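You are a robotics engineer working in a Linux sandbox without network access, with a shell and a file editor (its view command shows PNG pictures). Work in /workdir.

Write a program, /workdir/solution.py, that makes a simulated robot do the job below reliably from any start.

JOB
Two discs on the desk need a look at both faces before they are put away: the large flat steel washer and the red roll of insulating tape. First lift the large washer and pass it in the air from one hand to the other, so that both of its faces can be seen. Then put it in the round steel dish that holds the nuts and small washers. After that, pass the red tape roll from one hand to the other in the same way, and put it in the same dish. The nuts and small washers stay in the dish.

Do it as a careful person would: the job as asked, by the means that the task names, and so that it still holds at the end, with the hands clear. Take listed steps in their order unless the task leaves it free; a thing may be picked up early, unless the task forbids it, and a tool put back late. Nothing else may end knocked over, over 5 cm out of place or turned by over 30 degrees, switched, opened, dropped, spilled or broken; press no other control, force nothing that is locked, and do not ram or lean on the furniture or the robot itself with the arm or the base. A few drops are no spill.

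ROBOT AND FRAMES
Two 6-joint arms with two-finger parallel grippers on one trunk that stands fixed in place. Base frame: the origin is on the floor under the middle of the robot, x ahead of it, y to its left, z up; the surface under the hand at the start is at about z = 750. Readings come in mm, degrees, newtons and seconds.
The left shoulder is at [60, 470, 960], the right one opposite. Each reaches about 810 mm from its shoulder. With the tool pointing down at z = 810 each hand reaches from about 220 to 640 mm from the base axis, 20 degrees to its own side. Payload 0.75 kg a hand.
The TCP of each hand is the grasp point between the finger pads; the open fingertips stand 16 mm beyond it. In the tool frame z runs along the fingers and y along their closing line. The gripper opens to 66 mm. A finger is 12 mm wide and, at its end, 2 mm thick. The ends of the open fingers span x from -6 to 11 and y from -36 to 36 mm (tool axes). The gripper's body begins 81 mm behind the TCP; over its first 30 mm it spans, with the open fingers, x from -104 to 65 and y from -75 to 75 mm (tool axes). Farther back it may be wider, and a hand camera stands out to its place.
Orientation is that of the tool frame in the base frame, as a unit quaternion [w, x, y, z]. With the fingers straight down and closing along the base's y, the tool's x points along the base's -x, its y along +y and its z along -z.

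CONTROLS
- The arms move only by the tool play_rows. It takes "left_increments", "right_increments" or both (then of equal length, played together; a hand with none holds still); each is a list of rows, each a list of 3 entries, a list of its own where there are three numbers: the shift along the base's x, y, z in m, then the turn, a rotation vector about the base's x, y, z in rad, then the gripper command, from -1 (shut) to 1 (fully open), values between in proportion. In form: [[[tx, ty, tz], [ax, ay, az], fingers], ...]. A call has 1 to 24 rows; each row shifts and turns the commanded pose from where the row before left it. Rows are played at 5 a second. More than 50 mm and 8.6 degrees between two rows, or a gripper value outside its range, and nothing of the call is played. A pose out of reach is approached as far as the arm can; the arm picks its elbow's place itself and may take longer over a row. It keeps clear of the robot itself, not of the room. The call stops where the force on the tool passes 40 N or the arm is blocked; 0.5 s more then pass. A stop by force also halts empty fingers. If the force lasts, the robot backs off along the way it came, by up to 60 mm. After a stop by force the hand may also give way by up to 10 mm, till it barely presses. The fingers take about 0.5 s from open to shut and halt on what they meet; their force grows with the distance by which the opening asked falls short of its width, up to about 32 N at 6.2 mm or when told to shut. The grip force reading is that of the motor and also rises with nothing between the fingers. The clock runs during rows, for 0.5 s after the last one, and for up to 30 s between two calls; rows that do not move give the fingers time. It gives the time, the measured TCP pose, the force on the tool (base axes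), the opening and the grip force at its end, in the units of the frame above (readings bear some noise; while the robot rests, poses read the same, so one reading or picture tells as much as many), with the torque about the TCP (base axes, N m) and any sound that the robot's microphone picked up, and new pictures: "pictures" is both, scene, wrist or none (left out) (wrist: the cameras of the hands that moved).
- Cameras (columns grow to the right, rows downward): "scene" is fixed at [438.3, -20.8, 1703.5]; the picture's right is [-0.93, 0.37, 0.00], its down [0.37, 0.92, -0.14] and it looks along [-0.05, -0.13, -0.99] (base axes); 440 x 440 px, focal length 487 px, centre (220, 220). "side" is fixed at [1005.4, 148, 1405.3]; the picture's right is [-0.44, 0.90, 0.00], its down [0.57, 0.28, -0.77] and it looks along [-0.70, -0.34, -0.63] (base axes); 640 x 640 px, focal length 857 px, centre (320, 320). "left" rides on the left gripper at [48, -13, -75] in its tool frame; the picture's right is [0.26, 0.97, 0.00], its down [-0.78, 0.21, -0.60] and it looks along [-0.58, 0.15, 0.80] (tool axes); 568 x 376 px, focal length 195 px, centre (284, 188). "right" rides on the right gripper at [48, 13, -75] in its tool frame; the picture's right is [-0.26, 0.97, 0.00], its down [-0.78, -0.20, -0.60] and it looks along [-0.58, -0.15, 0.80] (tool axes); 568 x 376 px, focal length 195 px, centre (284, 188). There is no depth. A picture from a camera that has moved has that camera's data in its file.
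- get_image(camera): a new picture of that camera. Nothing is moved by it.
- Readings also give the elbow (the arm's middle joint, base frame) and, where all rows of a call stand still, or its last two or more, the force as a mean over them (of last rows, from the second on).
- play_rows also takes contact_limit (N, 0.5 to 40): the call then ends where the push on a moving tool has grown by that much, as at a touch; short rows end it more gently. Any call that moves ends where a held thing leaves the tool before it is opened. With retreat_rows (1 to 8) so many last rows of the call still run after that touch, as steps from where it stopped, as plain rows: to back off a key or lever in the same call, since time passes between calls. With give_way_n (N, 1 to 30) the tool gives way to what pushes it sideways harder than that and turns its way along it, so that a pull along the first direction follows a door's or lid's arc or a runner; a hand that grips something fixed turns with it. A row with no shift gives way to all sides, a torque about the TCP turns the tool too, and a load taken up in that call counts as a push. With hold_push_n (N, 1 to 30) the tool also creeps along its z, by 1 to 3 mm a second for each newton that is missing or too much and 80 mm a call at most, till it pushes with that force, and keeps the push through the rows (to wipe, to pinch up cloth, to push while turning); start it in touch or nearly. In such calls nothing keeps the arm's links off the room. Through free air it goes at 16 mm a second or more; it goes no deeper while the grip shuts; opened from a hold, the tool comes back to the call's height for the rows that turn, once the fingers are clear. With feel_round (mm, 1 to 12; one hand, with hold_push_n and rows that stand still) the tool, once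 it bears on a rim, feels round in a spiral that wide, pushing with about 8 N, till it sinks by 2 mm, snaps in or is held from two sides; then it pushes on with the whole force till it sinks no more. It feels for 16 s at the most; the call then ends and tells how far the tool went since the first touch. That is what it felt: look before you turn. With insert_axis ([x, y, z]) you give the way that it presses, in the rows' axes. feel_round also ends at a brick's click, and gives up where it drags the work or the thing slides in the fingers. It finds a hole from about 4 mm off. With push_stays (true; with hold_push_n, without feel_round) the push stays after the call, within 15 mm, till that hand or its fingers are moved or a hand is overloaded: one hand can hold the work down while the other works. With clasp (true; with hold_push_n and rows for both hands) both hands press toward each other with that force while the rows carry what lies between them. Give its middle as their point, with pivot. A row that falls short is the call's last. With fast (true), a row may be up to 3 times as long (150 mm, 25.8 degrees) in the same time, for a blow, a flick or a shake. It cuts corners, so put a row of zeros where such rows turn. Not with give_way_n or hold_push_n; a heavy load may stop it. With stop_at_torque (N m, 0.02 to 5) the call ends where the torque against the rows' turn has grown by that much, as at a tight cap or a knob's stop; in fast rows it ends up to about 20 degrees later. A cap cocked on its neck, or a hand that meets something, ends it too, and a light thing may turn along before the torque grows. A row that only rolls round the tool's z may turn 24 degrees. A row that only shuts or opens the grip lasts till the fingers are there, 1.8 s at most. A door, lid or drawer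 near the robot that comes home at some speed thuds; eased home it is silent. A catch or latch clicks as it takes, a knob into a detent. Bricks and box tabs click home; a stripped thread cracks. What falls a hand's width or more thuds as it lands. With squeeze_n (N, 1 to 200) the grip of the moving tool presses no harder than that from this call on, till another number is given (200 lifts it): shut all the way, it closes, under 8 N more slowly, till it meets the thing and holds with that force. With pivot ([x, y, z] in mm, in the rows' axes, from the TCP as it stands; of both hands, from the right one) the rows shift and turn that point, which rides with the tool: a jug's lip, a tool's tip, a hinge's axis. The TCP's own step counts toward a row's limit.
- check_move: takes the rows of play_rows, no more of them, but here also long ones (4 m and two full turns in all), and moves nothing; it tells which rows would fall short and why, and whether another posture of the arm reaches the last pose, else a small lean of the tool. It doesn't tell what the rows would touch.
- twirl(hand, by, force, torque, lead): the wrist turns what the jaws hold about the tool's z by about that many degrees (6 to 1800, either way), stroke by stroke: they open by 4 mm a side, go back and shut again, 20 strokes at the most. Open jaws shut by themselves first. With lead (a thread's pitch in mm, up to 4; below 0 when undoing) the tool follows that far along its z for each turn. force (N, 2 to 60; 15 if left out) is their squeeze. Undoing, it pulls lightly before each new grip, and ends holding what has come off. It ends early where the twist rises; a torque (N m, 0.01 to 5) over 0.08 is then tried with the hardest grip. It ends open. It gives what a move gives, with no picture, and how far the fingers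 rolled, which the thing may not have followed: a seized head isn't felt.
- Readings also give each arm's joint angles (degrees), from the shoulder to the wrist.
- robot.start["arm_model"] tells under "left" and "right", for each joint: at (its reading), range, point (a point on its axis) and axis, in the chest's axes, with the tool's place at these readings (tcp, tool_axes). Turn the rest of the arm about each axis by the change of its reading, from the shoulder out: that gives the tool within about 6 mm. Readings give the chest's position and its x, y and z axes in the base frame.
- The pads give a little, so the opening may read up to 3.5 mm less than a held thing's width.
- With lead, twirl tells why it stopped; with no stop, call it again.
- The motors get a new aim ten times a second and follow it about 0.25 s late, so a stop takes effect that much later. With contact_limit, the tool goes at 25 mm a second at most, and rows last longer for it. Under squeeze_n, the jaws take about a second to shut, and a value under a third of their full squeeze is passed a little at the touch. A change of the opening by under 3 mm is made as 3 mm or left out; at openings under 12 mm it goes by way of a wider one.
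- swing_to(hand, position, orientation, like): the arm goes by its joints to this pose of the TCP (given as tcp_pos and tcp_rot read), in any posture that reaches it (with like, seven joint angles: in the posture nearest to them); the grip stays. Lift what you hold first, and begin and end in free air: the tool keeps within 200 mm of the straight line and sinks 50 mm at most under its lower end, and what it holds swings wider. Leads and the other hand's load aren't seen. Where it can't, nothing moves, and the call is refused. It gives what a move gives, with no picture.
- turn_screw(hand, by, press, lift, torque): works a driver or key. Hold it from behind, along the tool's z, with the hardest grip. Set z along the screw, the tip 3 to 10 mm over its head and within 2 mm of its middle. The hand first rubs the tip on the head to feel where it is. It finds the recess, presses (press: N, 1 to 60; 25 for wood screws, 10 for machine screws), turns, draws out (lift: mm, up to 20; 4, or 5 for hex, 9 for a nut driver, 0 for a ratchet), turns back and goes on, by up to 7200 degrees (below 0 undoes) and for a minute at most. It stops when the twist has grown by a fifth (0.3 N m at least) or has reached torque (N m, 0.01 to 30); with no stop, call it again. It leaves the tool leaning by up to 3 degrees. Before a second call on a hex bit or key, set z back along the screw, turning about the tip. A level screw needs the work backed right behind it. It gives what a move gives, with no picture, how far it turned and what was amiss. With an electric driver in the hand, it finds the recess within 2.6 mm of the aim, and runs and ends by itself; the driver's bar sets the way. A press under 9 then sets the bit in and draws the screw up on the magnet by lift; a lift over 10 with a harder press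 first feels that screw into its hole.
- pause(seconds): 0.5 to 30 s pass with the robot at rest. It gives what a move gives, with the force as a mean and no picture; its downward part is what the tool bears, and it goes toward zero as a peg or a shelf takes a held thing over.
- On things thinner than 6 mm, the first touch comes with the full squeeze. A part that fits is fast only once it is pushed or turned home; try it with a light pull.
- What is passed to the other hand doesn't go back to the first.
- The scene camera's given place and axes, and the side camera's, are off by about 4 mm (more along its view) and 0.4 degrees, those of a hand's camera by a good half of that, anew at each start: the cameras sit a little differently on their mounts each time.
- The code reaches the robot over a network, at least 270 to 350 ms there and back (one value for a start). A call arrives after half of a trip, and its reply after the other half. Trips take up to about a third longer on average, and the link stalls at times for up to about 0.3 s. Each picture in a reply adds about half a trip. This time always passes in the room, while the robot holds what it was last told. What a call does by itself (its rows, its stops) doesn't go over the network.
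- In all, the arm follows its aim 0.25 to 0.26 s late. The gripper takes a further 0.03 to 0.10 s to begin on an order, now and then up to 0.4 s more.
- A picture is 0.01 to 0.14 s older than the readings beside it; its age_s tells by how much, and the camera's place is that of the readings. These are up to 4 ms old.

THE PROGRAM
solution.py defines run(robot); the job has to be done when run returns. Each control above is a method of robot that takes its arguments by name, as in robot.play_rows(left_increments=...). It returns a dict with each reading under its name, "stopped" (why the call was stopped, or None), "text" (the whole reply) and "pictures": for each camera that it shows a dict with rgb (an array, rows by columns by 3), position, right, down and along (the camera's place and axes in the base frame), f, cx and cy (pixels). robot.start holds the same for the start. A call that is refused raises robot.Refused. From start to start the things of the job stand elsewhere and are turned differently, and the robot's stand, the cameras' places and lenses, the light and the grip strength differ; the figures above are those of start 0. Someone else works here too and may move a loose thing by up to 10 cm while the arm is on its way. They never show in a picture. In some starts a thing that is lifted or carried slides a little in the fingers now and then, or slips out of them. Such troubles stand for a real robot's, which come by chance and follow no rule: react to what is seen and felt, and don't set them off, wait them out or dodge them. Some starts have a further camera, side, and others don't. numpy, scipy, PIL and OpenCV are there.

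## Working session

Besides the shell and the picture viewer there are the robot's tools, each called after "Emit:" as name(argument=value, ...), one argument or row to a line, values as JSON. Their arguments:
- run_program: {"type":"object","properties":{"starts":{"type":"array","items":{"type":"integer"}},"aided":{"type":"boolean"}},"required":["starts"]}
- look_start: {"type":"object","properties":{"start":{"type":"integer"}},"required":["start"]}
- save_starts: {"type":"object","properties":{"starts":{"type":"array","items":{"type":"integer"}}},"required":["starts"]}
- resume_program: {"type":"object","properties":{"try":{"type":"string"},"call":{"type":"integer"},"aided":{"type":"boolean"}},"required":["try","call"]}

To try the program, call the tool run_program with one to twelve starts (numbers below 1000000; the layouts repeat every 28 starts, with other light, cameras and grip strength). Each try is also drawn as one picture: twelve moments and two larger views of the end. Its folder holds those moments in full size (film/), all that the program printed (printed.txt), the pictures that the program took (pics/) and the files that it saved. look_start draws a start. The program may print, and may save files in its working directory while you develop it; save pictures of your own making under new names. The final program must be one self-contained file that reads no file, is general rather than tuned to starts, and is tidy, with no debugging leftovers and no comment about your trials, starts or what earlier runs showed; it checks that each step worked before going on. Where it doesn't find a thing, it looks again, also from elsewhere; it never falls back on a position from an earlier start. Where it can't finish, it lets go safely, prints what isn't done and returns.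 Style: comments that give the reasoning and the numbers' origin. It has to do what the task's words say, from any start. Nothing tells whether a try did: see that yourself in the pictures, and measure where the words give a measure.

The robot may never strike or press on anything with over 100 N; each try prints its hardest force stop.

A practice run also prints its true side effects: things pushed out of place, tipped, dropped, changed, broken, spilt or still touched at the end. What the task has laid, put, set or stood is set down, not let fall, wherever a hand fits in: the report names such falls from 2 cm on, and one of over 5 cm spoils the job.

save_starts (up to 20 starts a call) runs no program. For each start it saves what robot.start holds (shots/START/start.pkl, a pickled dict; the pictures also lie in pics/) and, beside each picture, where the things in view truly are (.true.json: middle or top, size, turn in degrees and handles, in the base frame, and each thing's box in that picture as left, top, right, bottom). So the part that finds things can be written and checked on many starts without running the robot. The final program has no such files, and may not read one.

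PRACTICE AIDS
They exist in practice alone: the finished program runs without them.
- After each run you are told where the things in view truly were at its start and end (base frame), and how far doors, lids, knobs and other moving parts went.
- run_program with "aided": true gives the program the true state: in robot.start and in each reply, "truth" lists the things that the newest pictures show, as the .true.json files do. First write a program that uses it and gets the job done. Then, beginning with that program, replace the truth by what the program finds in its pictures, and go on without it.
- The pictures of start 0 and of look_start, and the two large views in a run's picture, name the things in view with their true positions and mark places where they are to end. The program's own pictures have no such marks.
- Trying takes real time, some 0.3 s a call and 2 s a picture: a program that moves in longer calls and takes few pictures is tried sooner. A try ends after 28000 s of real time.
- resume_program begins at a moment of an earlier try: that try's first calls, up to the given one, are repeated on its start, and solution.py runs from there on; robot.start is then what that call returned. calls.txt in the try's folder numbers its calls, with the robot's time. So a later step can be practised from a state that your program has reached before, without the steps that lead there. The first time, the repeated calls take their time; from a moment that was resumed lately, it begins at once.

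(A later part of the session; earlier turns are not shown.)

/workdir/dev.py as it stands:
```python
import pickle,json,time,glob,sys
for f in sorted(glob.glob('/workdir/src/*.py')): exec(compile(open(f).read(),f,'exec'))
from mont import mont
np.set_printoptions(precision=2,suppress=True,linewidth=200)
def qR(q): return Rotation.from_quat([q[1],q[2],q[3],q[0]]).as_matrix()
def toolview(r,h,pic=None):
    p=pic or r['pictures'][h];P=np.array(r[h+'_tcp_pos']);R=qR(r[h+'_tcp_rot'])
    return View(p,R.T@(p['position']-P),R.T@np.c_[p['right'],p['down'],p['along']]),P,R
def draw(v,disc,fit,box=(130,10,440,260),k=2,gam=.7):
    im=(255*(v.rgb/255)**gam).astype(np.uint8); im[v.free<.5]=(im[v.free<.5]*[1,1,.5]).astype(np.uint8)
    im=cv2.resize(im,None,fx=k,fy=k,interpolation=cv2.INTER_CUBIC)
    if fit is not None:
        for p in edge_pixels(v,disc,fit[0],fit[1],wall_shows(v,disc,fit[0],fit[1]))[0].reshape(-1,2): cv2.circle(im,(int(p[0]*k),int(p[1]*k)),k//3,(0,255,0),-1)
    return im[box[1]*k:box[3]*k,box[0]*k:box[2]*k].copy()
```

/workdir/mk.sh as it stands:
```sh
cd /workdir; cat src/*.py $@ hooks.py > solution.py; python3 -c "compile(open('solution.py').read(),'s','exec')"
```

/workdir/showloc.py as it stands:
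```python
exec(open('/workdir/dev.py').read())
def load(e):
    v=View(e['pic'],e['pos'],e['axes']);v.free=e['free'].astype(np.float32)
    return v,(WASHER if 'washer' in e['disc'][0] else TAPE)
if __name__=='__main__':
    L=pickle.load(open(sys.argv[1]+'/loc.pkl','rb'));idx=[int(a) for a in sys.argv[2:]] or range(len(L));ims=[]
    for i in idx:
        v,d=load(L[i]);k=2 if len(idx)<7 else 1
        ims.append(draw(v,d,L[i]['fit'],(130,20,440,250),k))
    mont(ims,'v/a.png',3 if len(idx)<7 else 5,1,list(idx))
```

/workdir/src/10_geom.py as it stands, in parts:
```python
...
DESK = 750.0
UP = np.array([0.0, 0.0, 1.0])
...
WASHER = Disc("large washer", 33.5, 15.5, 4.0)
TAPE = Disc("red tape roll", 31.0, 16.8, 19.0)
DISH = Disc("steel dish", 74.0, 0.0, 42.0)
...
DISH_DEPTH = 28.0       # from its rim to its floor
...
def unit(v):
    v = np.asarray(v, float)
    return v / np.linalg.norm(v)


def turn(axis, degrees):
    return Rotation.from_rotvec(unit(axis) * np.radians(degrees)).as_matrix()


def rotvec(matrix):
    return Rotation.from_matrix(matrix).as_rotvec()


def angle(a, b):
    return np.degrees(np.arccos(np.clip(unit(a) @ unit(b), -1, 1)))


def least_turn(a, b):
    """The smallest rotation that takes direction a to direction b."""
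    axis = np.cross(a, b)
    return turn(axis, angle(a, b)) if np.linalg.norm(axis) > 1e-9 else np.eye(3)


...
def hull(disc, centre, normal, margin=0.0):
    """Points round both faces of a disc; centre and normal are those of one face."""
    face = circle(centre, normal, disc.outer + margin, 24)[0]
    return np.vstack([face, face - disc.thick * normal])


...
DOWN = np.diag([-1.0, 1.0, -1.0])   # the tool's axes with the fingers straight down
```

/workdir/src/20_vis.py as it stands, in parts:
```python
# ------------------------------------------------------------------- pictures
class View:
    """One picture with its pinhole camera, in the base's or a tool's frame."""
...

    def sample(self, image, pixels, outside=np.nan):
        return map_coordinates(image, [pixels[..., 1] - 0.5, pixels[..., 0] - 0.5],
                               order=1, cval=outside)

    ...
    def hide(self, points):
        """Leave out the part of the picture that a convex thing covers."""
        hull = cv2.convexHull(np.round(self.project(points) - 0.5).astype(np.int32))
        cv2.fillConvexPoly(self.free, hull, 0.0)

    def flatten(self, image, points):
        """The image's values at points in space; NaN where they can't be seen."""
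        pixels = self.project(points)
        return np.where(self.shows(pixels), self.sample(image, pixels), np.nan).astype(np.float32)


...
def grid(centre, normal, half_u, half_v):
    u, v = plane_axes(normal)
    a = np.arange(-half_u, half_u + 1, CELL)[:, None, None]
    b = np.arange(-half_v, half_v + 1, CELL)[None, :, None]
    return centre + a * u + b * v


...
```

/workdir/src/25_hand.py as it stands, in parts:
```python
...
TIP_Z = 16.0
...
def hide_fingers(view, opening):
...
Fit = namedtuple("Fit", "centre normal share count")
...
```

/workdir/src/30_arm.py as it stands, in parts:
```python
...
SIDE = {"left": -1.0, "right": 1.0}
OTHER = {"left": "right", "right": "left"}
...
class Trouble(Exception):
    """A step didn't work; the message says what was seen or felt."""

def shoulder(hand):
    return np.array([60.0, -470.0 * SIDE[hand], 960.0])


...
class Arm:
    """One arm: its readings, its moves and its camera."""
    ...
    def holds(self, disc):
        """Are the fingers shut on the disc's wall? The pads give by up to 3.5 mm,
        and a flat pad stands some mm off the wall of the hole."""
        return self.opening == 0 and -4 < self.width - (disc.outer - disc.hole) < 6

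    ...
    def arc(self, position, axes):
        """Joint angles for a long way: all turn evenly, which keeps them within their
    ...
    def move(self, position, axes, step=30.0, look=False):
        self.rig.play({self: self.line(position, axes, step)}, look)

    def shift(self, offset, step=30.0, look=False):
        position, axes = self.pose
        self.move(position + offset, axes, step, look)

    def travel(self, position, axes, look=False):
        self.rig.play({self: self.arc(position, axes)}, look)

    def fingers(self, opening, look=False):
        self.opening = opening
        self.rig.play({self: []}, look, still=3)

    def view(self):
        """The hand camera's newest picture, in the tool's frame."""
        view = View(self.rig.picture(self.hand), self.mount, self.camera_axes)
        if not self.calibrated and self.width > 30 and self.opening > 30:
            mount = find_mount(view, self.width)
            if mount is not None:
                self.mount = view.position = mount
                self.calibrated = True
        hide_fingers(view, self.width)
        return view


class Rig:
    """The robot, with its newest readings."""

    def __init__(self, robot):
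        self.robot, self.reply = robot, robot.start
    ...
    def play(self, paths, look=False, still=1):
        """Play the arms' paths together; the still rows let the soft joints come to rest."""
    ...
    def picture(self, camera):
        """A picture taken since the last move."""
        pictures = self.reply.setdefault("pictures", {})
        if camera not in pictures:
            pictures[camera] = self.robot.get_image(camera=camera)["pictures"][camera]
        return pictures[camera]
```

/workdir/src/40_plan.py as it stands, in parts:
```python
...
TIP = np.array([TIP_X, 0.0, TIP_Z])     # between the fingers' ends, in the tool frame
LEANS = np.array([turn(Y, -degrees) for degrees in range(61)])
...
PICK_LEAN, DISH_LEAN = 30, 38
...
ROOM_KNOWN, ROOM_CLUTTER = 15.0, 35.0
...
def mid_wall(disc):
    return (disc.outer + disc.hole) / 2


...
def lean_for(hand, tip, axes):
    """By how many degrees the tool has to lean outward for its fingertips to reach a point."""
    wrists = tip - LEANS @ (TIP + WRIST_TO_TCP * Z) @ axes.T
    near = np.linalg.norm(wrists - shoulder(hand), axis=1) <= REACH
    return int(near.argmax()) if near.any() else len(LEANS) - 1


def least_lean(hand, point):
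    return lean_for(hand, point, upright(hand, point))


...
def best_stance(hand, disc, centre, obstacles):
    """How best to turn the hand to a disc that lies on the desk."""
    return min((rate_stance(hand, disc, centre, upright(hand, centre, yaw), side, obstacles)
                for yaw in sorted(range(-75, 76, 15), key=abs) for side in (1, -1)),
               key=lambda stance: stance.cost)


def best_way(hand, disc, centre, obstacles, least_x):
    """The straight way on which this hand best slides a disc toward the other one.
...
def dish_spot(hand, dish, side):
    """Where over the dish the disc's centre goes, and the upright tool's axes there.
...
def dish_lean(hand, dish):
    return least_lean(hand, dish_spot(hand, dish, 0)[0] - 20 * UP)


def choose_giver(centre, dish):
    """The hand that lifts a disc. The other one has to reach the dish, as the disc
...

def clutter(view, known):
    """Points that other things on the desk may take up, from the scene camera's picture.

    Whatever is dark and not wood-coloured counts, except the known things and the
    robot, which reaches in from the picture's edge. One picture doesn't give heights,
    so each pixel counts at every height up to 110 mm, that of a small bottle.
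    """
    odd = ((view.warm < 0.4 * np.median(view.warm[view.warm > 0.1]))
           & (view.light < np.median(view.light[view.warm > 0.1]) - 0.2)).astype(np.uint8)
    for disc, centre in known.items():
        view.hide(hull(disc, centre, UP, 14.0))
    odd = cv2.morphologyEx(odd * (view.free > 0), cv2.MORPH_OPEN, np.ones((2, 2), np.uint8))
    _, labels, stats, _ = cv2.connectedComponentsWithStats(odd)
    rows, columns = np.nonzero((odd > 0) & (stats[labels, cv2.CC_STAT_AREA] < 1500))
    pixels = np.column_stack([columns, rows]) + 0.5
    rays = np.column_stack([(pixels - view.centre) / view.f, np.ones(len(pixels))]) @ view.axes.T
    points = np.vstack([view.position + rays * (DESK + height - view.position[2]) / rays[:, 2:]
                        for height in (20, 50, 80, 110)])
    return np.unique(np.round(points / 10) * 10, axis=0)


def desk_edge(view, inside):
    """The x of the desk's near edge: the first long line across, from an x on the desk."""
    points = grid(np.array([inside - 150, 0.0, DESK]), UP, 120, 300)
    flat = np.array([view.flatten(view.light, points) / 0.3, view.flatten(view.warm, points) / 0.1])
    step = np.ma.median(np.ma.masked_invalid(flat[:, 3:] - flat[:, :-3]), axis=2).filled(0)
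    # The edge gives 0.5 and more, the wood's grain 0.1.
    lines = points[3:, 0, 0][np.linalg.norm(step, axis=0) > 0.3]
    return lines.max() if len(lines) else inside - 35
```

View /workdir/v/a.png

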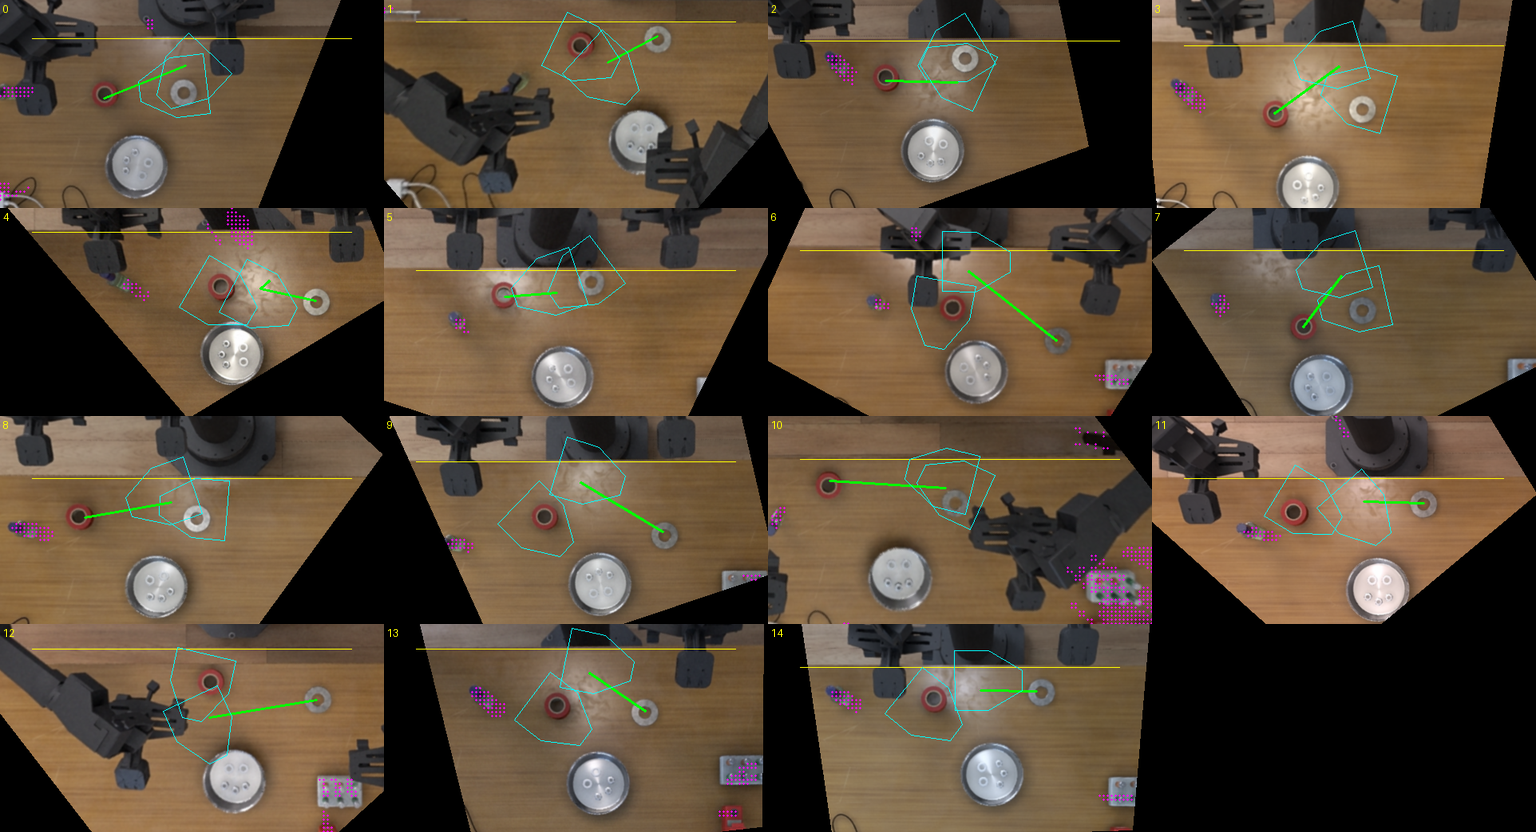

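```bash
cd /workdir; python3 - <<'E'
s=open('src/40_plan.py').read()
a=s.index('def clutter(')
s=s[:a]+'''def desk_edge(view, inside):
    """The x of the desk's near edge: the first long line across, from an x on the desk."""
    points = grid(np.array([inside - 150, 0.0, DESK]), UP, 120, 300)
    flat = np.array([view.flatten(view.light, points) / 0.3, view.flatten(view.warm, points) / 0.1])
    step = np.ma.masked_invalid(np.linalg.norm(flat[:, 3:] - flat[:, :-3], axis=0))
    # The edge gives 0.5 and more, the wood's grain 0.1.
    lines = points[3:, 0, 0][np.ma.median(step, axis=1).filled(0) > 0.33]
    return lines.max() if len(lines) else inside - 35


def clutter(view, known, edge):
    """Points that other things on the desk may take up, from the scene camera's picture.

    Any small patch counts that is dark and not wood-coloured; large ones are the robot.
    One picture gives no heights, so a patch counts at all up to 110 mm, a small bottle's.
    """
    for thing, centre in known.items():
        view.hide(hull(thing, centre, UP, 14.0))
    wood = view.warm > 0.1
    odd = ((view.warm < 0.4 * np.median(view.warm[wood]))
           & (view.light < np.median(view.light[wood]) - 0.2) & (view.free > 0))
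    odd = cv2.morphologyEx(odd.astype(np.uint8), cv2.MORPH_OPEN, np.ones((2, 2), np.uint8))
    count, labels = cv2.connectedComponents(odd)
    points = [np.empty((0, 3))]
    for label in range(1, count):
        pixels = np.argwhere(labels == label)[:, ::-1] + 0.5
        if len(pixels) < 1500 and view.on_level(pixels, DESK)[:, 0].max() > edge + 8:
            points += [view.on_level(pixels, DESK + height) for height in (20, 50, 80, 110)]
    return np.unique(np.round(np.vstack(points) / 10) * 10, axis=0)
'''
open('src/40_plan.py','w').write(s)
s=open('src/20_vis.py').read()
s=s.replace('''    def sample(self''','''    def on_level(self, pixels, z):
        """Where the rays through these pixels meet a level plane."""
        rays = np.column_stack([(pixels - self.centre) / self.f, np.ones(len(pixels))]) @ self.axes.T
        return self.position + rays * (z - self.position[2]) / rays[:, 2:]

    def sample(self''')
open('src/20_vis.py','w').write(s)
E
cat > src/50_skills.py <<'E'


# --------------------------------------------------------------------- skills
OPENING = 35.0          # leaves 8 mm or more on either side of a wall
CARRY = DESK + 145.0    # fingertips this high pass over all that stands on the desk


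class Sight:
    """A thing's face, as one hand's camera finds it again and again on the way there.

    The tool truly points some degrees off its readings. The normal is kept as the
    readings have it, so that the tool can be squared to the thing. Where the thing is
    known to be level, that also tells the error, and the centre is corrected for it.
    """

    def __init__(self, arm, thing, centre, normal=None):
        self.arm, self.thing, self.centre = arm, thing, np.array(centre, float)
        self.level = normal is None
        self.normal = UP if self.level else normal
        self.seen = False

    def true(self, axes):
        return least_turn(self.normal, UP) @ axes if self.level else axes

    def local(self):
        """Centre and normal in the tool frame."""
        position, axes = self.arm.pose
        return self.true(axes).T @ (self.centre - position), axes.T @ self.normal

    def look(self, view=None):
        view = view or self.arm.view()
        centre, normal = self.local()
        fit = locate(view, self.thing, centre, normal, *((10, 2.5) if self.seen else (25, 4.0)))
        if fit is None and self.level:      # someone may have moved it, by up to 100 mm
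            place = search(view, self.thing, grid(centre, normal, 170, 170))[0]
            fit = locate(view, self.thing, place, normal, 20)
        if fit is None:
            raise NotSeen(f"the {self.arm.hand} hand's camera doesn't find the {self.thing.name}")
        position, axes = self.arm.pose
        self.normal = unit(axes @ fit.normal + self.seen * self.normal)
        self.centre = position + self.true(axes) @ fit.centre
        self.seen = True

    def pose_for(self, axes, point, normal):
        """The pose, near these axes, in which the face has this centre and normal in the
        tool frame."""
        axes = least_turn(axes @ normal, self.normal) @ axes
        return self.centre - self.true(axes) @ point, axes


def grip_point(disc, side, depth):
    """The centre of a disc's face in the tool frame, with the fingertips that far past it."""
    return TIP + side * mid_wall(disc) * Y - depth * Z


def leaned(sight, axes, point):
    """Upright axes, leaned enough to reach a pose at a level thing."""
    position, squared = sight.pose_for(axes, point, axes.T @ UP)
    return axes @ LEANS[lean_for(sight.arm.hand, position + squared @ TIP, squared)]


def straddle(sight, side, depth, posture):
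    """Bring the open fingers down on both sides of a disc's wall, looking on the way.

    posture() gives the tool's axes, and the face's normal in the tool frame.
    """
    arm, disc = sight.arm, sight.thing

    def go(to, step):
        axes, normal = posture()
        arm.move(*sight.pose_for(axes, grip_point(disc, side, to), normal), step, look=True)

    def miss():
        """How far the fingers' line passes the wall's middle, and how deep they are."""
        centre, normal = sight.local()
        past = (centre - TIP) @ normal / -normal[2]
        return abs(centre - grip_point(disc, side, past))[:2].max(), past

    go(-40, 30)
    sight.look()
    for _ in range(5):
        go(-11, 12)
        sight.look()
        if miss()[0] < 4.5:
            break
    else:
        raise Trouble(f"the {arm.hand} hand doesn't get in line with the {disc.name}")
    go(depth, 8)
    sight.look()
    off, past = miss()
    if off > 9 or past < min(depth, disc.thick) / 3:
        raise Trouble(f"the {arm.hand} hand's fingers didn't get round the {disc.name}'s wall")


def straddle_on_desk(sight, stance):
    # The arm gives 2 mm to a newton, so aiming 8 mm into the desk presses lightly, and
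    # makes sure that the fingers span the whole of the thin washer.
    disc = sight.thing
    depth = disc.thick + 8 if disc is WASHER else disc.thick - 5

    def posture():
        axes = leaned(sight, stance.axes, grip_point(disc, stance.side, 0))
        return axes, axes.T @ UP

    straddle(sight, stance.side, depth, posture)


def hover(arm, disc, centre, stance):
    """Go high over a disc, and find it from there."""
    sight = Sight(arm, disc, centre)
    point = grip_point(disc, stance.side, 0)
    axes = leaned(sight, stance.axes, point)
    position = centre - axes @ point
    position += (CARRY - centre[2]) * (UP - 0.5 * axes[:, 2] * [1, 1, 0])
    arm.opening = OPENING
    arm.travel(position, axes, look=True)
    sight.look()
    return sight


def withdraw(arm, along=35.0):
    """Draw the fingers out along their length, then up to carrying height."""
    arm.shift(-along * arm.pose[1][:, 2], 10)
    position, axes = arm.pose
    if position[2] < CARRY:
        arm.move(np.array([*position[:2], CARRY + TIP_Z]), axes)


def shut_on(arm, disc):
    arm.fingers(0)
    if not arm.holds(disc):
        width = arm.width
        arm.fingers(OPENING)
        raise Trouble(f"the {arm.hand} hand shut to {width:.0f} mm, not on the {disc.name}'s wall")


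def held(arm, disc, expected):
    """How a disc sits in the fingers now; it may have slid since it was last seen."""
    if not arm.holds(disc):
        raise Trouble(f"the {disc.name} is no longer in the {arm.hand} hand")
    view = arm.view()
    return (locate(view, disc, expected.centre, expected.normal, 8)
            or locate(view, disc, expected.centre, expected.normal, 15, 10.0) or expected)


def slide(sight, way):
    """Slide a disc over the desk with one finger in its hole; the fingers stay open."""
    arm, disc = sight.arm, sight.thing
    straddle_on_desk(sight, way.stance)
    ahead = -way.stance.side * way.stance.axes[:, 1]
    while (left := (way.end - sight.centre) @ ahead) > 8:
        step = min(left + 4, 80.0) * ahead
        position, axes = arm.pose
        axes = axes @ LEANS[lean_for(arm.hand, position + step + axes @ TIP, axes)]
        before = sight.centre
        arm.move(position + step, axes, 12, look=True)
        sight.centre = before + step
        sight.look()
        if (sight.centre - before) @ ahead < np.linalg.norm(step) / 2 - 10:
            raise Trouble(f"the {disc.name} doesn't follow the finger")
    arm.shift(-6 * ahead, 6)    # off the wall, so that the finger doesn't lift it
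    withdraw(arm)


def facing(hand):
    """The tool pointing across to the other arm, with its camera on top."""
    return turn(X, 90 * SIDE[hand]) @ turn(Z, -90 * SIDE[hand]) @ DOWN


def hand_over(giver, taker, disc, grip, spot, lean):
    """Pass a disc, standing on edge between the hands so that each camera sees one face.

    The taker's fingers lean to it by so many degrees. Returns its grip.
    """
    axes = facing(giver.hand)
    axes = least_turn(axes @ grip.normal, -axes[:, 2]) @ axes
    giver.travel(spot - axes @ grip.centre, axes, look=True)
    grip = held(giver, disc, grip)
    position, axes = giver.pose
    normal = -axes @ grip.normal
    sight = Sight(taker, disc, position + axes @ grip.centre + disc.thick * normal, normal)

    # The hands' y axes are opposed, so the same side gives the taker the other wall.
    side = np.sign(grip.centre[1])
    posture = facing(taker.hand), -LEANS[lean].T @ Z
    taker.opening = OPENING
    taker.travel(*sight.pose_for(posture[0], grip_point(disc, side, -90), posture[1]), look=True)
    sight.look()
    straddle(sight, side, 10 if disc is WASHER else 13, lambda: posture)
    shut_on(taker, disc)
    return Fit(*sight.local(), 0.0, 0)


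def set_down(arm, disc, grip, axes, spot):
    """Lower a held disc till its lowest edge is at a spot's height, and let go."""
    middle = grip.centre - disc.thick * grip.normal
    dip = disc.outer * np.linalg.norm(np.cross(axes @ grip.normal, UP))
    return spot + dip * UP - axes @ middle


def put_in_dish(arm, disc, grip, dish):
    """Lower a held disc into the dish, with a look at the rim from two heights."""
    sight = Sight(arm, DISH, dish)

    def pose(height):
        """With the disc's lowest edge that far over the rim, as level as the reach allows."""
        spot, axes = dish_spot(arm.hand, sight.centre, np.sign(grip.centre[1]))
        under = grip.centre - disc.thick * grip.normal
        axes = least_turn(axes @ grip.normal, sight.normal) @ axes
        axes = axes @ LEANS[lean_for(arm.hand, spot - 15 * UP + axes @ (TIP - under), axes)]
        dip = disc.outer * np.linalg.norm(np.cross(axes @ grip.normal, sight.normal))
        return spot + (height + dip) * UP - sight.true(axes) @ under, axes

    def look():
        view = arm.view()
        view.hide(hull(disc, grip.centre, grip.normal, 2.0))
        sight.look(view)

    arm.travel(*pose(CARRY - dish[2]), look=True)
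    look()
    for _ in range(4):
        arm.move(*pose(30), look=True)
        grip = held(arm, disc, grip)
        look()
        if np.linalg.norm((pose(30)[0] - arm.pose[0])[:2]) < 15:
            break
    else:
        raise Trouble(f"the {arm.hand} hand doesn't get over the dish")
    # Aimed at the floor; the soft arm lets the disc stop on whatever lies there.
    arm.move(*pose(2), 12)
    arm.move(*pose(3 - DISH_DEPTH), 7)
    if not arm.holds(disc):
        raise Trouble(f"the {disc.name} left the {arm.hand} hand early")
    arm.fingers(disc.outer - disc.hole + 11)
    arm.shift(-40 * arm.pose[1][:, 2], 8, look=True)
    return sight
E
cat > src/60_job.py <<'E'


# -------------------------------------------------------------------- the job
SURE, FAINT = 0.11, 0.06    # search scores: a clear find, and the least worth a closer look
ROUNDS = 12                 # of steps for one disc; it takes three or four if all goes well


class Job:
    def __init__(self, robot):
        self.rig = Rig(robot)
        self.arms = self.rig.arms
        self.has_side = "side" in robot.start["pictures"]
        self.places = {}        # centres of the upper faces of the things on the desk
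        self.empty = []         # places where a closer look found nothing
        self.edge = self.clutter = None
        self.done = []
        self.giver = self.taker = self.grip = None
        self.passed = False

    # ---- looking
    def park(self):
        """Take the empty hands out of the way and out of the cameras' view."""
        paths = {}
        for hand, arm in self.arms.items():
            place = np.array([330.0, -540.0 * SIDE[hand], 1020.0])
            if arm.opening > 0 and np.linalg.norm(arm.pose[0] - place) > 30:
                paths[arm] = arm.arc(place, DOWN)
        if paths:
            self.rig.play(paths)

    def views(self):
        """Views of the desk: the fixed cameras', then the empty hands' from several places."""
        yield View(self.rig.picture("scene"))
        if self.has_side:
            yield View(self.rig.picture("side"))
        for hand, arm in self.arms.items():
            if all(a.opening > 0 for a in self.arms.values()):
                for x, y in ((300, -330), (330, -80), (480, -200)):
                    arm.travel(np.array([x, y * SIDE[hand], 1000.0]), DOWN, look=True)
                    yield arm.view_in_base()
                self.park()

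    def scan(self, view, thing):
        points = grid(np.array([480.0, 0.0, DESK + thing.thick]), UP, 320, 600)
        return search(view, thing, points, [p for t, p in self.empty if t is thing])

    def find(self, thing):
        place, best = None, FAINT
        for view in self.views():
            point, score = self.scan(view, thing)
            if score > best:
                place, best = point, score
            if best > SURE:
                break
        if place is None:
            self.empty = []
            raise Trouble(f"no camera finds the {thing.name}")
        self.places[thing] = place

    def survey(self, disc):
        self.park()
        scene = View(self.rig.picture("scene"))
        self.places = {}
        for other in (WASHER, TAPE):
            if other is not disc and other not in self.done:
                point, score = self.scan(scene, other)
                if score > FAINT:
                    self.places[other] = point
        self.find(disc)
        self.find(DISH)
        if self.edge is None:
            self.edge = desk_edge(scene, min(place[0] for place in self.places.values()))
        self.clutter = clutter(scene, self.places, self.edge)
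        self.park()

    def obstacles(self, disc):
        rows = [np.insert(hull(thing, place, UP), 3, ROOM_KNOWN, axis=1)
                for thing, place in self.places.items() if thing is not disc]
        return np.vstack(rows + [np.insert(self.clutter, 3, ROOM_CLUTTER, axis=1)])

    def approach(self, arm, disc, stance):
        try:
            return hover(arm, disc, self.places[disc], stance)
        except NotSeen:
            self.empty.append((disc, self.places[disc]))
            raise

    # ---- the steps
    def fetch(self, disc):
        """Lift the disc, or slide it nearer to the hand that has to lift it."""
        self.survey(disc)
        centre, obstacles = self.places[disc], self.obstacles(disc)
        hand = self.taker.hand if self.passed else (
            self.giver.hand if self.giver else choose_giver(centre, self.places[DISH]))
        arm, other = self.arms[hand], self.arms[OTHER[hand]]
        if least_lean(hand, centre) > PICK_LEAN:
            way = best_way(other.hand, disc, centre, obstacles, self.edge + 50)
            if way is None or way.stance.cost > 100:
                raise Trouble(f"the {disc.name} can't be brought within the {hand} hand's reach")
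            sight = self.approach(other, disc, way.stance)
            if np.linalg.norm((sight.centre - centre)[:2]) < 30:
                slide(sight, way)
            return
        stance = best_stance(hand, disc, centre, obstacles)
        sight = self.approach(arm, disc, stance)
        if np.linalg.norm((sight.centre - centre)[:2]) > 30:
            return
        straddle_on_desk(sight, stance)
        shut_on(arm, disc)
        if not self.passed:
            self.giver, self.taker = arm, other
        self.grip = Fit(*sight.local(), 0.0, 0)
        arm.shift(30 * UP, 10)
        withdraw(arm, 0)

    def pass_on(self, disc):
        dish = self.places[DISH]
        spot = np.array([np.clip(dish[0] - 130, 400, 440), 0.0, 985.0])
        lean = min(dish_lean(self.taker.hand, dish) // 2, 18)
        self.grip = hand_over(self.giver, self.taker, disc, self.grip, spot, lean)
        self.passed = True
        self.giver.fingers(OPENING - 3)
        withdraw(self.giver, 70)
        self.park()
        self.grip = held(self.taker, disc, self.grip)

    def stow(self, disc):
        arm = self.taker
        sight = put_in_dish(arm, disc, self.grip, self.places[DISH])
        withdraw(arm, 0)
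        self.done.append(disc)

    def back_off(self):
        """After trouble: empty hands open and draw back, a full one rises."""
        for arm in self.arms.values():
            if arm.opening == 0 and not any(arm.holds(disc) for disc in (WASHER, TAPE)):
                arm.fingers(OPENING)
            if arm.opening > 0:
                withdraw(arm, 60)
            else:
                withdraw(arm, 0)
        self.park()

    def put_away(self, disc):
        self.giver = self.taker = None
        self.passed = False
        trouble = False
        for _ in range(ROUNDS):
            try:
                if trouble:
                    self.back_off()
                    trouble = False
                if self.passed and self.taker.holds(disc):
                    self.stow(disc)
                elif self.giver and self.giver.holds(disc):
                    self.pass_on(disc)
                else:
                    self.fetch(disc)
            except Trouble as what:
                print(f"{disc.name}: {what}")
                trouble = True
            if disc in self.done:
                return True
        return False


def run(robot):
    job = Job(robot)
    for disc in (WASHER, TAPE):
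        if not job.put_away(disc):
            print("not done", disc.name)
            return
    job.park()
E
python3 - <<'E'
s=open('/workdir/src/30_arm.py').read()
s=s.replace('''def shoulder(hand):''','''class NotSeen(Trouble):
    """A hand's camera doesn't show a thing where it was expected."""


def shoulder(hand):''')
s=s.replace('''        hide_fingers(view, self.width)
        return view
''','''        hide_fingers(view, self.width)
        return view

    def view_in_base(self):
        view, (position, axes) = self.view(), self.pose
        view.position, view.axes = position + axes @ view.position, axes @ view.axes
        return view
''')
open('/workdir/src/30_arm.py','w').write(s)
E
cat > hooks.py <<'E'

# ---- development hooks
import pickle as _pk, os as _os, time as _tm
np.set_printoptions(precision=1,suppress=True,linewidth=250)
_F=open('dbg.txt','w'); _LOC=[]
def dbg(*a): print(*a,file=_F,flush=True)
def _wrapmove(name):
    f=getattr(Arm,name)
    def g(s,p,R,*a,**k):
        try: f(s,p,R,*a,**k)
        finally: dbg('  '+name[:2],s.hand[0],'t%.0f'%s.rig.reply['time_s'],p,'err',s.pose[0]-p,np.degrees(rotvec(s.pose[1]@R.T)),'F',np.round(s.rig.reply[s.hand+'_force']).astype(int),'w',s.width,'q',np.delete(s.rig.reply[s.hand+'_joint angles'],2).round().astype(int),'tilt %.0f'%angle(s.pose[1][:,2],-Z))
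    setattr(Arm,name,g)
_wrapmove('move');_wrapmove('travel')
_fg=Arm.fingers
def _fingers(s,o,*a,**k):
    p=s.pose[0]
    try: _fg(s,o,*a,**k)
    finally: dbg('  fingers',s.hand[0],o,'->',s.width,'gf',s.rig.reply[s.hand+'_gripper_force'],'moved',s.pose[0]-p,'F',s.rig.reply[s.hand+'_force'])
Arm.fingers=_fingers
_vi=View.__init__
def _init(s,pic,*a,**k): _vi(s,pic,*a,**k); s.pic=pic
View.__init__=_init
_lo=locate
def locate(v,disc,c,n,*a,**k):
    f=_lo(v,disc,c,n,*a,**k)
    _LOC.append(dict(pic=v.pic,pos=v.position,axes=v.axes,free=v.free>.5,disc=tuple(disc),c=c,n=n,a=a,k=k,fit=f and tuple(f)))
    dbg('  loc',len(_LOC)-1,disc.name[-6:],'guess',c,np.degrees(n)[:2],'fit',*((f.centre,np.degrees(f.normal)[:2],round(f.share,2),f.count) if f else (None,)))
    return f
_se=search
def search(v,th,*a,**k):
    r=_se(v,th,*a,**k);dbg('  search',th.name[-6:],v.rgb.shape[0],r[0],round(float(r[1]),3));return r
_sl=Sight.look
def _look(s,*a,**k):
    _sl(s,*a,**k);dbg('    at',s.centre,np.degrees(s.normal)[:2])
Sight.look=_look
def _wrapstep(name):
    f=getattr(Job,name)
    def g(s,*a,**k):
        dbg('==',name,*[x.name for x in a if isinstance(x,Disc)],'t%.0f'%s.rig.reply['time_s'])
        try: return f(s,*a,**k)
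        except Trouble as e: dbg('!! TROUBLE',e,'|',s.rig.reply['text'][:0]);raise
    setattr(Job,name,g)
for _n in('fetch','pass_on','stow','back_off'): _wrapstep(_n)
def _wrapfn(name):
    f=globals()[name]
    def g(*a,**k):
        r=f(*a,**k)
        st=getattr(r,'stance',r)
        if r is not None: dbg('  plan',name,a[0],'yaw %.0f'%np.degrees(np.arctan2(-st.axes[1,0],-st.axes[0,0])),'side',st.side,'cost %.0f'%st.cost,getattr(r,'end',''))
        return r
    globals()[name]=g
_wrapfn('best_stance');_wrapfn('best_way')
_run=run
def run(robot):
    t=_tm.time()
    try: _run(robot)
    finally: _pk.dump(_LOC,open('loc.pkl','wb'));dbg('real %.0f'%(_tm.time()-t))
E
sed -i "s/return v,(WASHER if 'washer' in e\['disc'\]\[0\] else TAPE)/return v,(WASHER if 'washer' in e['disc'][0] else DISH if 'dish' in e['disc'][0] else TAPE)/" showloc.py; bash mk.sh
```

```text
(no output)
```

Emit:
run_program(
  starts=[17],
)

```text
start 17: the program ran to its end; ended at 148 s after 61 calls; force stops 0; side effects: none; picture: runs/007_start17/film.png
truly, at the start (base frame, mm): large steel washer middle [447.0, 129.0, 752.0], turned 13.0 degrees; steel parts dish middle [532.0, -50.0, 771.0], turned -54.0 degrees; insulating tape middle [316.0, -128.0, 759.0], turned 27.0 degrees; blue press top middle [381.0, -296.0, 850.0], turned to 0.0 degrees (shut 0.0, open 20.0); gel bottle cap middle [381.0, -296.0, 836.0], turned 154.0 degrees; hand gel bottle middle [381.0, -296.0, 794.0], turned 154.0 degrees; rechargeable battery middle [537.0, 329.0, 778.0], turned 95.0 degrees; nut middle [533.0, -18.0, 768.0], turned -44.0 degrees; washer middle [502.0, -47.0, 765.0], turned -54.0 degrees; washer middle [524.0, -76.0, 765.0], turned -54.0 degrees; rechargeable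 battery middle [573.0, 329.0, 778.0], turned -16.0 degrees; rechargeable battery middle [537.0, 365.0, 778.0], turned 58.0 degrees; nut middle [556.0, -32.0, 768.0], turned -14.0 degrees; rechargeable battery middle [573.0, 365.0, 778.0], turned -53.0 degrees; nut middle [562.0, -60.0, 768.0], turned -54.0 degrees; battery rack middle [555.0, 365.0, 761.0], turned -90.0 degrees
truly, at the end (base frame, mm): large steel washer middle [513.0, -53.0, 771.0], turned -16.0 degrees; steel parts dish middle [532.0, -50.0, 771.0], turned -54.0 degrees; insulating tape middle [523.0, -19.0, 784.0], turned -26.0 degrees; blue press top middle [381.0, -296.0, 850.0], turned to 0.0 degrees (shut 0.0, open 20.0); gel bottle cap middle [381.0, -296.0, 836.0], turned 154.0 degrees; parts scale middle [430.0, -705.0, 759.0], turned -90.0 degrees; parts scale tare button middle [344.0, -760.0, 769.0], slid to -0.0 (shut 0.0, open 2.0); hand gel bottle middle [381.0, -296.0, 794.0], turned 154.0 degrees; rechargeable battery middle [537.0, 401.0, 778.0], turned 21.0 degrees; rechargeable battery middle [537.0, 365.0, 778.0], turned 58.0 degrees; rechargeable battery middle [573.0, 401.0, 778.0], turned -90.0 degrees; rechargeable battery middle [537.0, 329.0, 778.0], turned 95.0 degrees; rechargeable battery middle [573.0, 365.0, 778.0], turned -53.0 degrees; battery rack middle [555.0, 365.0, 761.0], turned -90.0 degrees; rechargeable battery middle [573.0, 329.0, 778.0], turned -16.0 degrees; video adapter middle [652.0, -535.0, 759.0], turned 0.0 degrees
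truly, parts that move: blue press top turns from 0 (shut) to 20 (open) degrees: 0 at the start, 0 to 0 on the way, 0 at the end; parts scale tare button slides from 0 (shut) to 2 (open) mm: -0 at the start, -0 to -0 on the way, -0 at the end; test button slides from 0 (shut) to 2 (open) mm: -0 at the start, -0 to -0 on the way, -0 at the end; battery charger lid turns from 0 (shut) to 125 (open) degrees: -0 at the start, -0 to -0 on the way, -0 at the end
```

```bash
cd /workdir; cut -c1-190 runs/007_start17/dbg.txt
```

```text
== fetch large washer t0
  search e roll 440 [ 318. -134.  769.] 0.187
  search washer 440 [450. 124. 754.] 0.17
  search l dish 440 [534. -54. 792.] 0.14
  plan best_stance left yaw -42 side 1 cost 0 
  tr l t9 [436.4 103.4 911. ] err [-1.4  1.9 -9.8] [0.5 0.4 0.2] F [-16  17  -2] w 35.0 q [44 38 64  0 79  3] tilt 1
  loc 0 washer guess [ -0.6  23.6 147.3] [0.7 0.1] fit [  3.4  23.6 145.9] [2.1 0.2] 1.0 144
    at [444.4 129.2 755.6] [-1.  1.]
  mo l t11 [430.7 108.6 811.6] err [-2.   1.4  0.4] [ 0.2 -0.1 -0.3] F [ 4 -3  6] w 35.0 q [44 41 76  0 62  3] tilt 1
  loc 1 washer guess [ 1.1 24.5 56.5] [0.  0.2] fit [-1.1 23.7 57.4] [-0.4 -0.2] 0.99 122
    at [445.4 126.8 754.6] [-1.   0.7]
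  mo l t13 [431.8 106.1 781.6] err [-0.2  0.5 -0.6] [-0.2 -0.1  0.3] F [-12  12   4] w 35.0 q [44 45 75  0 59  3] tilt 1
  loc 2 washer guess [ 3.  24.3 26.3] [-0.2 -0.1] fit [ 2.2 23.3 27. ] [ 0.3 -1.7] 0.92 102
    at [445.  125.3 753.7] [-1.7  0.2]
  mo l t15 [431.4 104.6 757.7] err [0.5 0.1 8.7] [-0.1 -0.2 -0.6] F [-11  12  16] w 34.8 q [45 47 75 -1 57  3] tilt 2
  loc 3 washer guess [ 4.1 24.1 12.7] [-0.2  0. ] fit [ 3.5 24.5 12.7] [-1.1  0.3] 0.91 96
    at [445.9 125.1 753.8] [-1.3  0.1]
  fingers l 0 -> 18.6 gf 28.8 moved [-2.5 -5.6  0. ] F [-6.2, 4.4, 13.1]
  mo l t18 [429.4  99.1 796.4] err [ -1.9   5.3 -16.4] [1.3 0.9 0.4] F [  0   0 -11] w 18.6 q [45 45 74 -1 60  4] tilt 1
  mo l t20 [427.5 104.4 780. ] err [ 0.3 -0.4  0.7] [-0.  -0.1 -0. ] F [  1  -1 -10] w 18.6 q [45 45 74 -1 60  4] tilt 1
  mo l t22 [427.8 104.  911. ] err [ 3.9 -2.8  1.3] [0.  0.1 0.3] F [ -2   2 -10] w 18.6 q [45 36 64 -1 79  4] tilt 1
== pass_on large washer t22
  tr l t29 [434.4  12.6 979.8] err [ 1.8 -1.9 -0.7] [3.6 1.3 0.2] F [ 9 -6  0] w 18.6 q [ 35  34  93 109  59  51] tilt 85
  loc 4 washer guess [ 5.4 30.4 12.4] [-1.3 -0.2] fit [ 2.3 24.4 13.6] [ 0.1 -0.6] 0.95 76
  tr r t34 [ 386.9 -113.2  982.7] err [ 1.8 -2.9 -8.3] [-1.5  1.4  0.3] F [2 0 5] w 35.0 q [ 25  22 117 106  70  41] tilt 85
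  loc 5 washer guess [ 15.3  23.2 108. ] [-9.5 -0.2] fit [ 13.3  28.6 111.2] [-10.6   0.6] 0.98 141
    at [417.3  -4.1 978.1] [  0.5 -57. ]
  mo r t36 [393.3 -60.4 976.4] err [2.8 1.4 0.6] [-0.2 -0.   0. ] F [-11 -10   4] w 35.0 q [ 32  27 109 112  67  40] tilt 88
  loc 6 washer guess [ 3.  21.7 54.6] [-8.1 -0. ] fit [ 3.5 21.4 56.2] [-6.4  0.1] 0.98 127
    at [416.9  -2.5 978.5] [  0.6 -57.1]
  mo r t38 [392.7 -29.9 976.3] err [-1.2 -0.3 -1.1] [-0.1 -0.2  0. ] F [-10 -10   3] w 35.0 q [ 36  29 106 114  64  41] tilt 87
  loc 7 washer guess [ 4.6 25.8 27.3] [-8. -0.] fit [ 4.2 25.3 29.9] [-5.3 -0.8] 0.9 104
    at [416.4   0.1 978. ] [  0.2 -57.2]
  mo r t40 [392.   -6.2 975. ] err [0.3 0.7 0.5] [-0.   0.4 -0. ] F [-11 -10   3] w 35.0 q [ 38  30 102 114  60  43] tilt 86
  loc 8 washer guess [ 3.1 24.1  5.3] [-8.  0.] fit [ 4.2 24.3  4.5] [-8.   1.2] 1.0 106
    at [416.6  -0.6 979.2] [  0.8 -57.2]
  fingers r 0 -> 19.2 gf 29.0 moved [1.5 0.3 0.1] F [-3.4, -6.0, 3.1]
  fingers l 32.0 -> 31.6 gf 0.0 moved [0.1 0.  0.2] F [-2.9, 2.9, -0.8]
  mo l t46 [436.   82.  983.6] err [-0.1 -1.9  4.7] [-0.3 -0.  -0.4] F [16 -9 -7] w 31.6 q [ 27  28 102 104  66  50] tilt 85
  loc 9 washer guess [ 3.7 22.9  4.3] [-7.9  0.8] fit [ 2.2 23.8  6.3] [-6.1  0.3] 0.94 76
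== stow large washer t51
  tr r t58 [532.5 -72.4 910.7] err [-9.5 -9.  -2.1] [-2.2  1.6  0.7] F [-2 -3  2] w 18.6 q [40 48 45  0 75 -2] tilt 12
  loc 10 l dish guess [ -0.7  13.5 119.5] [-12.4  -0.2] fit [ -4.9  20.3 115.1] [-9.2  0. ] 1.0 74
    at [526.7 -50.7 795.8] [-2.6 -2. ]
  mo r t60 [526.3 -68.3 839.8] err [-5.7 -2.  -3.1] [-0.4  0.5  0.2] F [5 4 4] w 18.8 q [41 50 54  1 61 -2] tilt 15
  loc 11 washer guess [ 2.2 23.8  6.3] [-6.1  0.3] fit [ 2.8 23.6  5.2] [-7.4  1. ] 0.98 80
  loc 12 l dish guess [-9.2 10.2 43.7] [-11.4   0.4] fit [-11.4  11.   46.5] [-12.8   0.6] 1.0 86
    at [528.5 -47.8 793.8] [-2.1 -1.4]
  mo r t62 [528.  -65.3 808.6] err [ 0.3 -0.9  1.9] [-0.2 -0.   0. ] F [-20 -16   2] w 18.8 q [40 54 53  1 57 -2] tilt 16
  mo r t64 [528.  -65.3 781.6] err [ 0.5 -1.1  3.5] [ 0.4 -0.3 -0. ] F [-9 -8  8] w 18.8 q [40 56 55  1 54 -2] tilt 16
  fingers r 29.0 -> 28.8 gf 0.1 moved [-0.4  1.2  0.6] F [9.3, 7.8, 0.6]
  mo r t68 [520.  -73.2 824. ] err [-0.3 -0.5 -9.4] [-0.5  0.7  0. ] F [20 17 -6] w 28.8 q [40 51 58  2 55 -3] tilt 16
  mo r t69 [519.7 -73.7 814.6] err [-0.3 -0.3  0.2] [-0.   0.1 -0. ] F [16 14 -6] w 28.8 q [40 50 58  2 56 -3] tilt 16
  mo r t71 [519.4 -74.  911. ] err [4.5 2.1 0.3] [ 0.2 -0.4 -0.3] F [-2 -1 -8] w 28.8 q [40 46 48  1 70 -2] tilt 16
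== fetch red tape roll t71
  search e roll 440 [ 318. -134.  769.] 0.183
  search l dish 440 [534. -54. 792.] 0.133
  plan best_stance right yaw 52 side 1 cost 0 
  tr r t80 [ 339.1 -145.8  911. ] err [-0.7 -3.3 -3.1] [-0.5  0.3 -0.4] F [ -9 -11   1] w 34.8 q [49 18 95  0 67 -3] tilt 1
  loc 13 e roll guess [ -0.8  25.6 138.9] [ 0.6 -0.1] fit [ -9.8  34.6 137.7] [2.9 0.6] 1.0 144
    at [ 311.8 -124.7  770.3] [-2.  -1.4]
  mo r t82 [ 332.9 -136.5  826.3] err [-1.6 -2.3 -1.1] [-0.3  0.3  0.2] F [3 3 6] w 34.8 q [ 51  25 102  -1  51  -2] tilt 2
  loc 14 e roll guess [ 0.2 24.  55. ] [0.4 0.1] fit [-1.7 23.7 56.2] [-0.1 -0.5] 0.98 118
    at [ 313.5 -123.3  769. ] [-1.6 -1.3]
  mo r t84 [ 334.6 -135.1  796. ] err [-0.3  1.6 -0.3] [ 0.3 -0.1 -0.1] F [ -8 -11   4] w 34.8 q [ 51  30 101   0  47  -1] tilt 2
  loc 15 e roll guess [ 4.8 22.6 26.8] [-0.2  0.1] fit [ 4.6 22.2 26.7] [-1.1 -0.4] 0.98 115
    at [ 314.1 -123.4  768.9] [-1.1 -1.1]
  mo r t86 [ 335.2 -135.2  770.9] err [0.5 0.8 0.7] [ 0.3  0.1 -0.2] F [-9 -8  5] w 34.8 q [ 51  33 101   0  44  -2] tilt 2
  loc 16 e roll guess [ 4.5 23.8  2.8] [-0.2  0.2] fit [ 4.2 23.9  2.8] [-0.7  0.3] 0.95 103
    at [ 314.3 -123.1  768.9] [-1.  -0.9]
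  fingers r 0 -> 13.6 gf 29.2 moved [ 1.   1.2 -0.3] F [-7.4, -7.8, 4.2]
  mo r t90 [ 336.7 -133.2  801.3] err [ 0.  -1.1 -2.6] [-0.5  0.4  0.1] F [  0   1 -10] w 13.6 q [ 50  30 100   0  49  -2] tilt 1
  mo r t91 [ 336.7 -134.3  798.7] err [0.1 0.5 0.8] [ 0.1 -0.1 -0. ] F [  0   1 -10] w 13.6 q [ 50  30 100   0  49  -2] tilt 1
  mo r t93 [ 336.8 -133.8  911. ] err [1.5 0.9 0.3] [-0.1  0.2  0. ] F [  0   0 -10] w 13.6 q [50 19 93  0 67 -2] tilt 1
== pass_on red tape roll t93
  tr r t100 [380.1  -2.4 979.3] err [-0.7  0.2 -6.3] [-3.5  1.1  0.5] F [-2 -2  5] w 13.6 q [ 40  29 104 117  59  42] tilt 86
  loc 17 e roll guess [ 5.7 23.9  2.5] [-0.6  0.2] fit [ 1.9 23.7  2.9] [-0.7 -0.2] 0.93 84
  tr l t105 [426.7 123.5 996.5] err [ 1.3  1.5 -8.8] [ 1.5  0.8 -0.2] F [-13   8   2] w 34.6 q [ 22  20 107  90  63  58] tilt 74
  loc 18 e roll guess [ 14.8  24.8 105.1] [-19.1   0.1] fit [ 15.2  25.9 105.1] [-22.    0.5] 0.72 103
    at [401.9  19.8 973.5] [-0.6 56.9]
  mo l t107 [425.2  75.6 981.3] err [-1.1 -0.  -1.5] [0.3 0.1 0.2] F [-13   9   3] w 34.6 q [ 29  24 104 100  60  52] tilt 78
  loc 19 e roll guess [ 5.1 23.  55.6] [-18.   -0.2] fit [ 5.  23.9 59.8] [-16.8  -0. ] 0.69 91
    at [401.1  15.7 972.6] [-0.7 57. ]
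  mo l t108 [424.6  43.1 974.8] err [ 1.4  0.2 -0.8] [-0.2 -0.2  0.1] F [-13  11   3] w 34.6 q [ 32  28 100 101  57  52] tilt 78
  loc 20 e roll guess [ 4.3 25.3 27. ] [-17.5  -0.1] fit [ 4.1 26.1 29.2] [-15.1  -1.5] 0.76 86
    at [400.3  13.5 971.9] [-0.  57.1]
  mo l t111 [424.2  17.3 969.2] err [ 0.5 -0.2 -0.8] [ 0.1  0.1 -0.2] F [-14  11   2] w 34.6 q [ 35  30  95 100  54  56] tilt 77
  loc 21 e roll guess [ 4.2 24.4  2.7] [-17.8   0.2] fit [ 3.9 24.3  2.8] [-16.4  -0. ] 0.7 74
    at [400.4  13.5 971.6] [ 0.1 57.2]
  fingers l 0 -> 14.0 gf 28.7 moved [-0.1 -0.9  0.2] F [-9.9, 10.4, 2.6]
  fingers r 32.0 -> 31.6 gf 0.0 moved [1.1 0.1 0.4] F [4.6, 3.0, 1.8]
  mo r t117 [381.3 -73.4 974.8] err [-1.7  2.5  6.5] [ 0.8 -0.1  0.5] F [12 10 -7] w 31.6 q [ 32  23 114 112  66  41] tilt 87
  loc 22 e roll guess [ 3.  24.3  2. ] [-17.1  -0.2] fit [ 1.3 24.1  3.3] [-16.2  -0.9] 0.86 69
== stow red tape roll t122
  tr l t130 [506.6 -43.1 927.3] err [-3.1  5.6 -3.7] [ 2.8  1.9 -1. ] F [-20  23   0] w 13.6 q [49 49 45  0 53  0] tilt 33
  loc 23 l dish guess [ 44.7  13.3 127.8] [-31.3  -0.5] fit [ 45.7   9.5 121.2] [-31.2  -0.1] 1.0 60
    at [528.7 -52.4 797. ] [0.2 0.3]
  mo l t131 [501.8 -41.9 858.6] err [-3.2  1.3  0.1] [ 0.  -0.2  0.1] F [ 3 -3  5] w 13.6 q [49 51 54  0 40  1] tilt 35
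  loc 24 e roll guess [ 1.3 24.1  3.3] [-16.2  -0.9] fit [ 1.1 24.1  3.3] [-16.2   0.5] 0.98 79
  loc 25 l dish guess [11.  15.3 67. ] [-32.5  -0.8] fit [11.8 14.3 68.4] [-31.9  -1. ] 0.95 61
    at [527.6 -53.  795.3] [-0.1  0.5]
  mo l t133 [500.6 -42.6 828. ] err [ 0.5  2.5 -4. ] [ 0.3  0.5 -0.2] F [-9 13  3] w 13.6 q [49 54 55 -1 37  2] tilt 34
  mo l t135 [500.6 -42.6 801. ] err [ 0.4 -1.3  3.8] [-0.1 -0.6 -0. ] F [ 4 -4  4] w 13.6 q [50 56 55 -3 33  3] tilt 35
  fingers l 25.2 -> 25.6 gf 0.1 moved [-0.1  0.1 -0.3] F [-1.4, 1.5, -0.3]
  mo l t140 [485.2 -26.8 837.1] err [ 0.3 -0.2 -7.5] [0.3 0.4 0. ] F [ 18 -22  -6] w 25.6 q [50 49 65 -3 32  4] tilt 35
  mo l t141 [485.5 -27.  829.6] err [-0.2  0.   0.3] [0. 0. 0.] F [ 17 -21  -6] w 25.6 q [50 49 65 -3 32  4] tilt 35
  mo l t143 [485.3 -27.  911. ] err [ 2.5 -5.   3.4] [-0.1  0.1 -0.2] F [ -2   2 -10] w 25.6 q [50 44 57 -2 44  2] tilt 35
real 171
```

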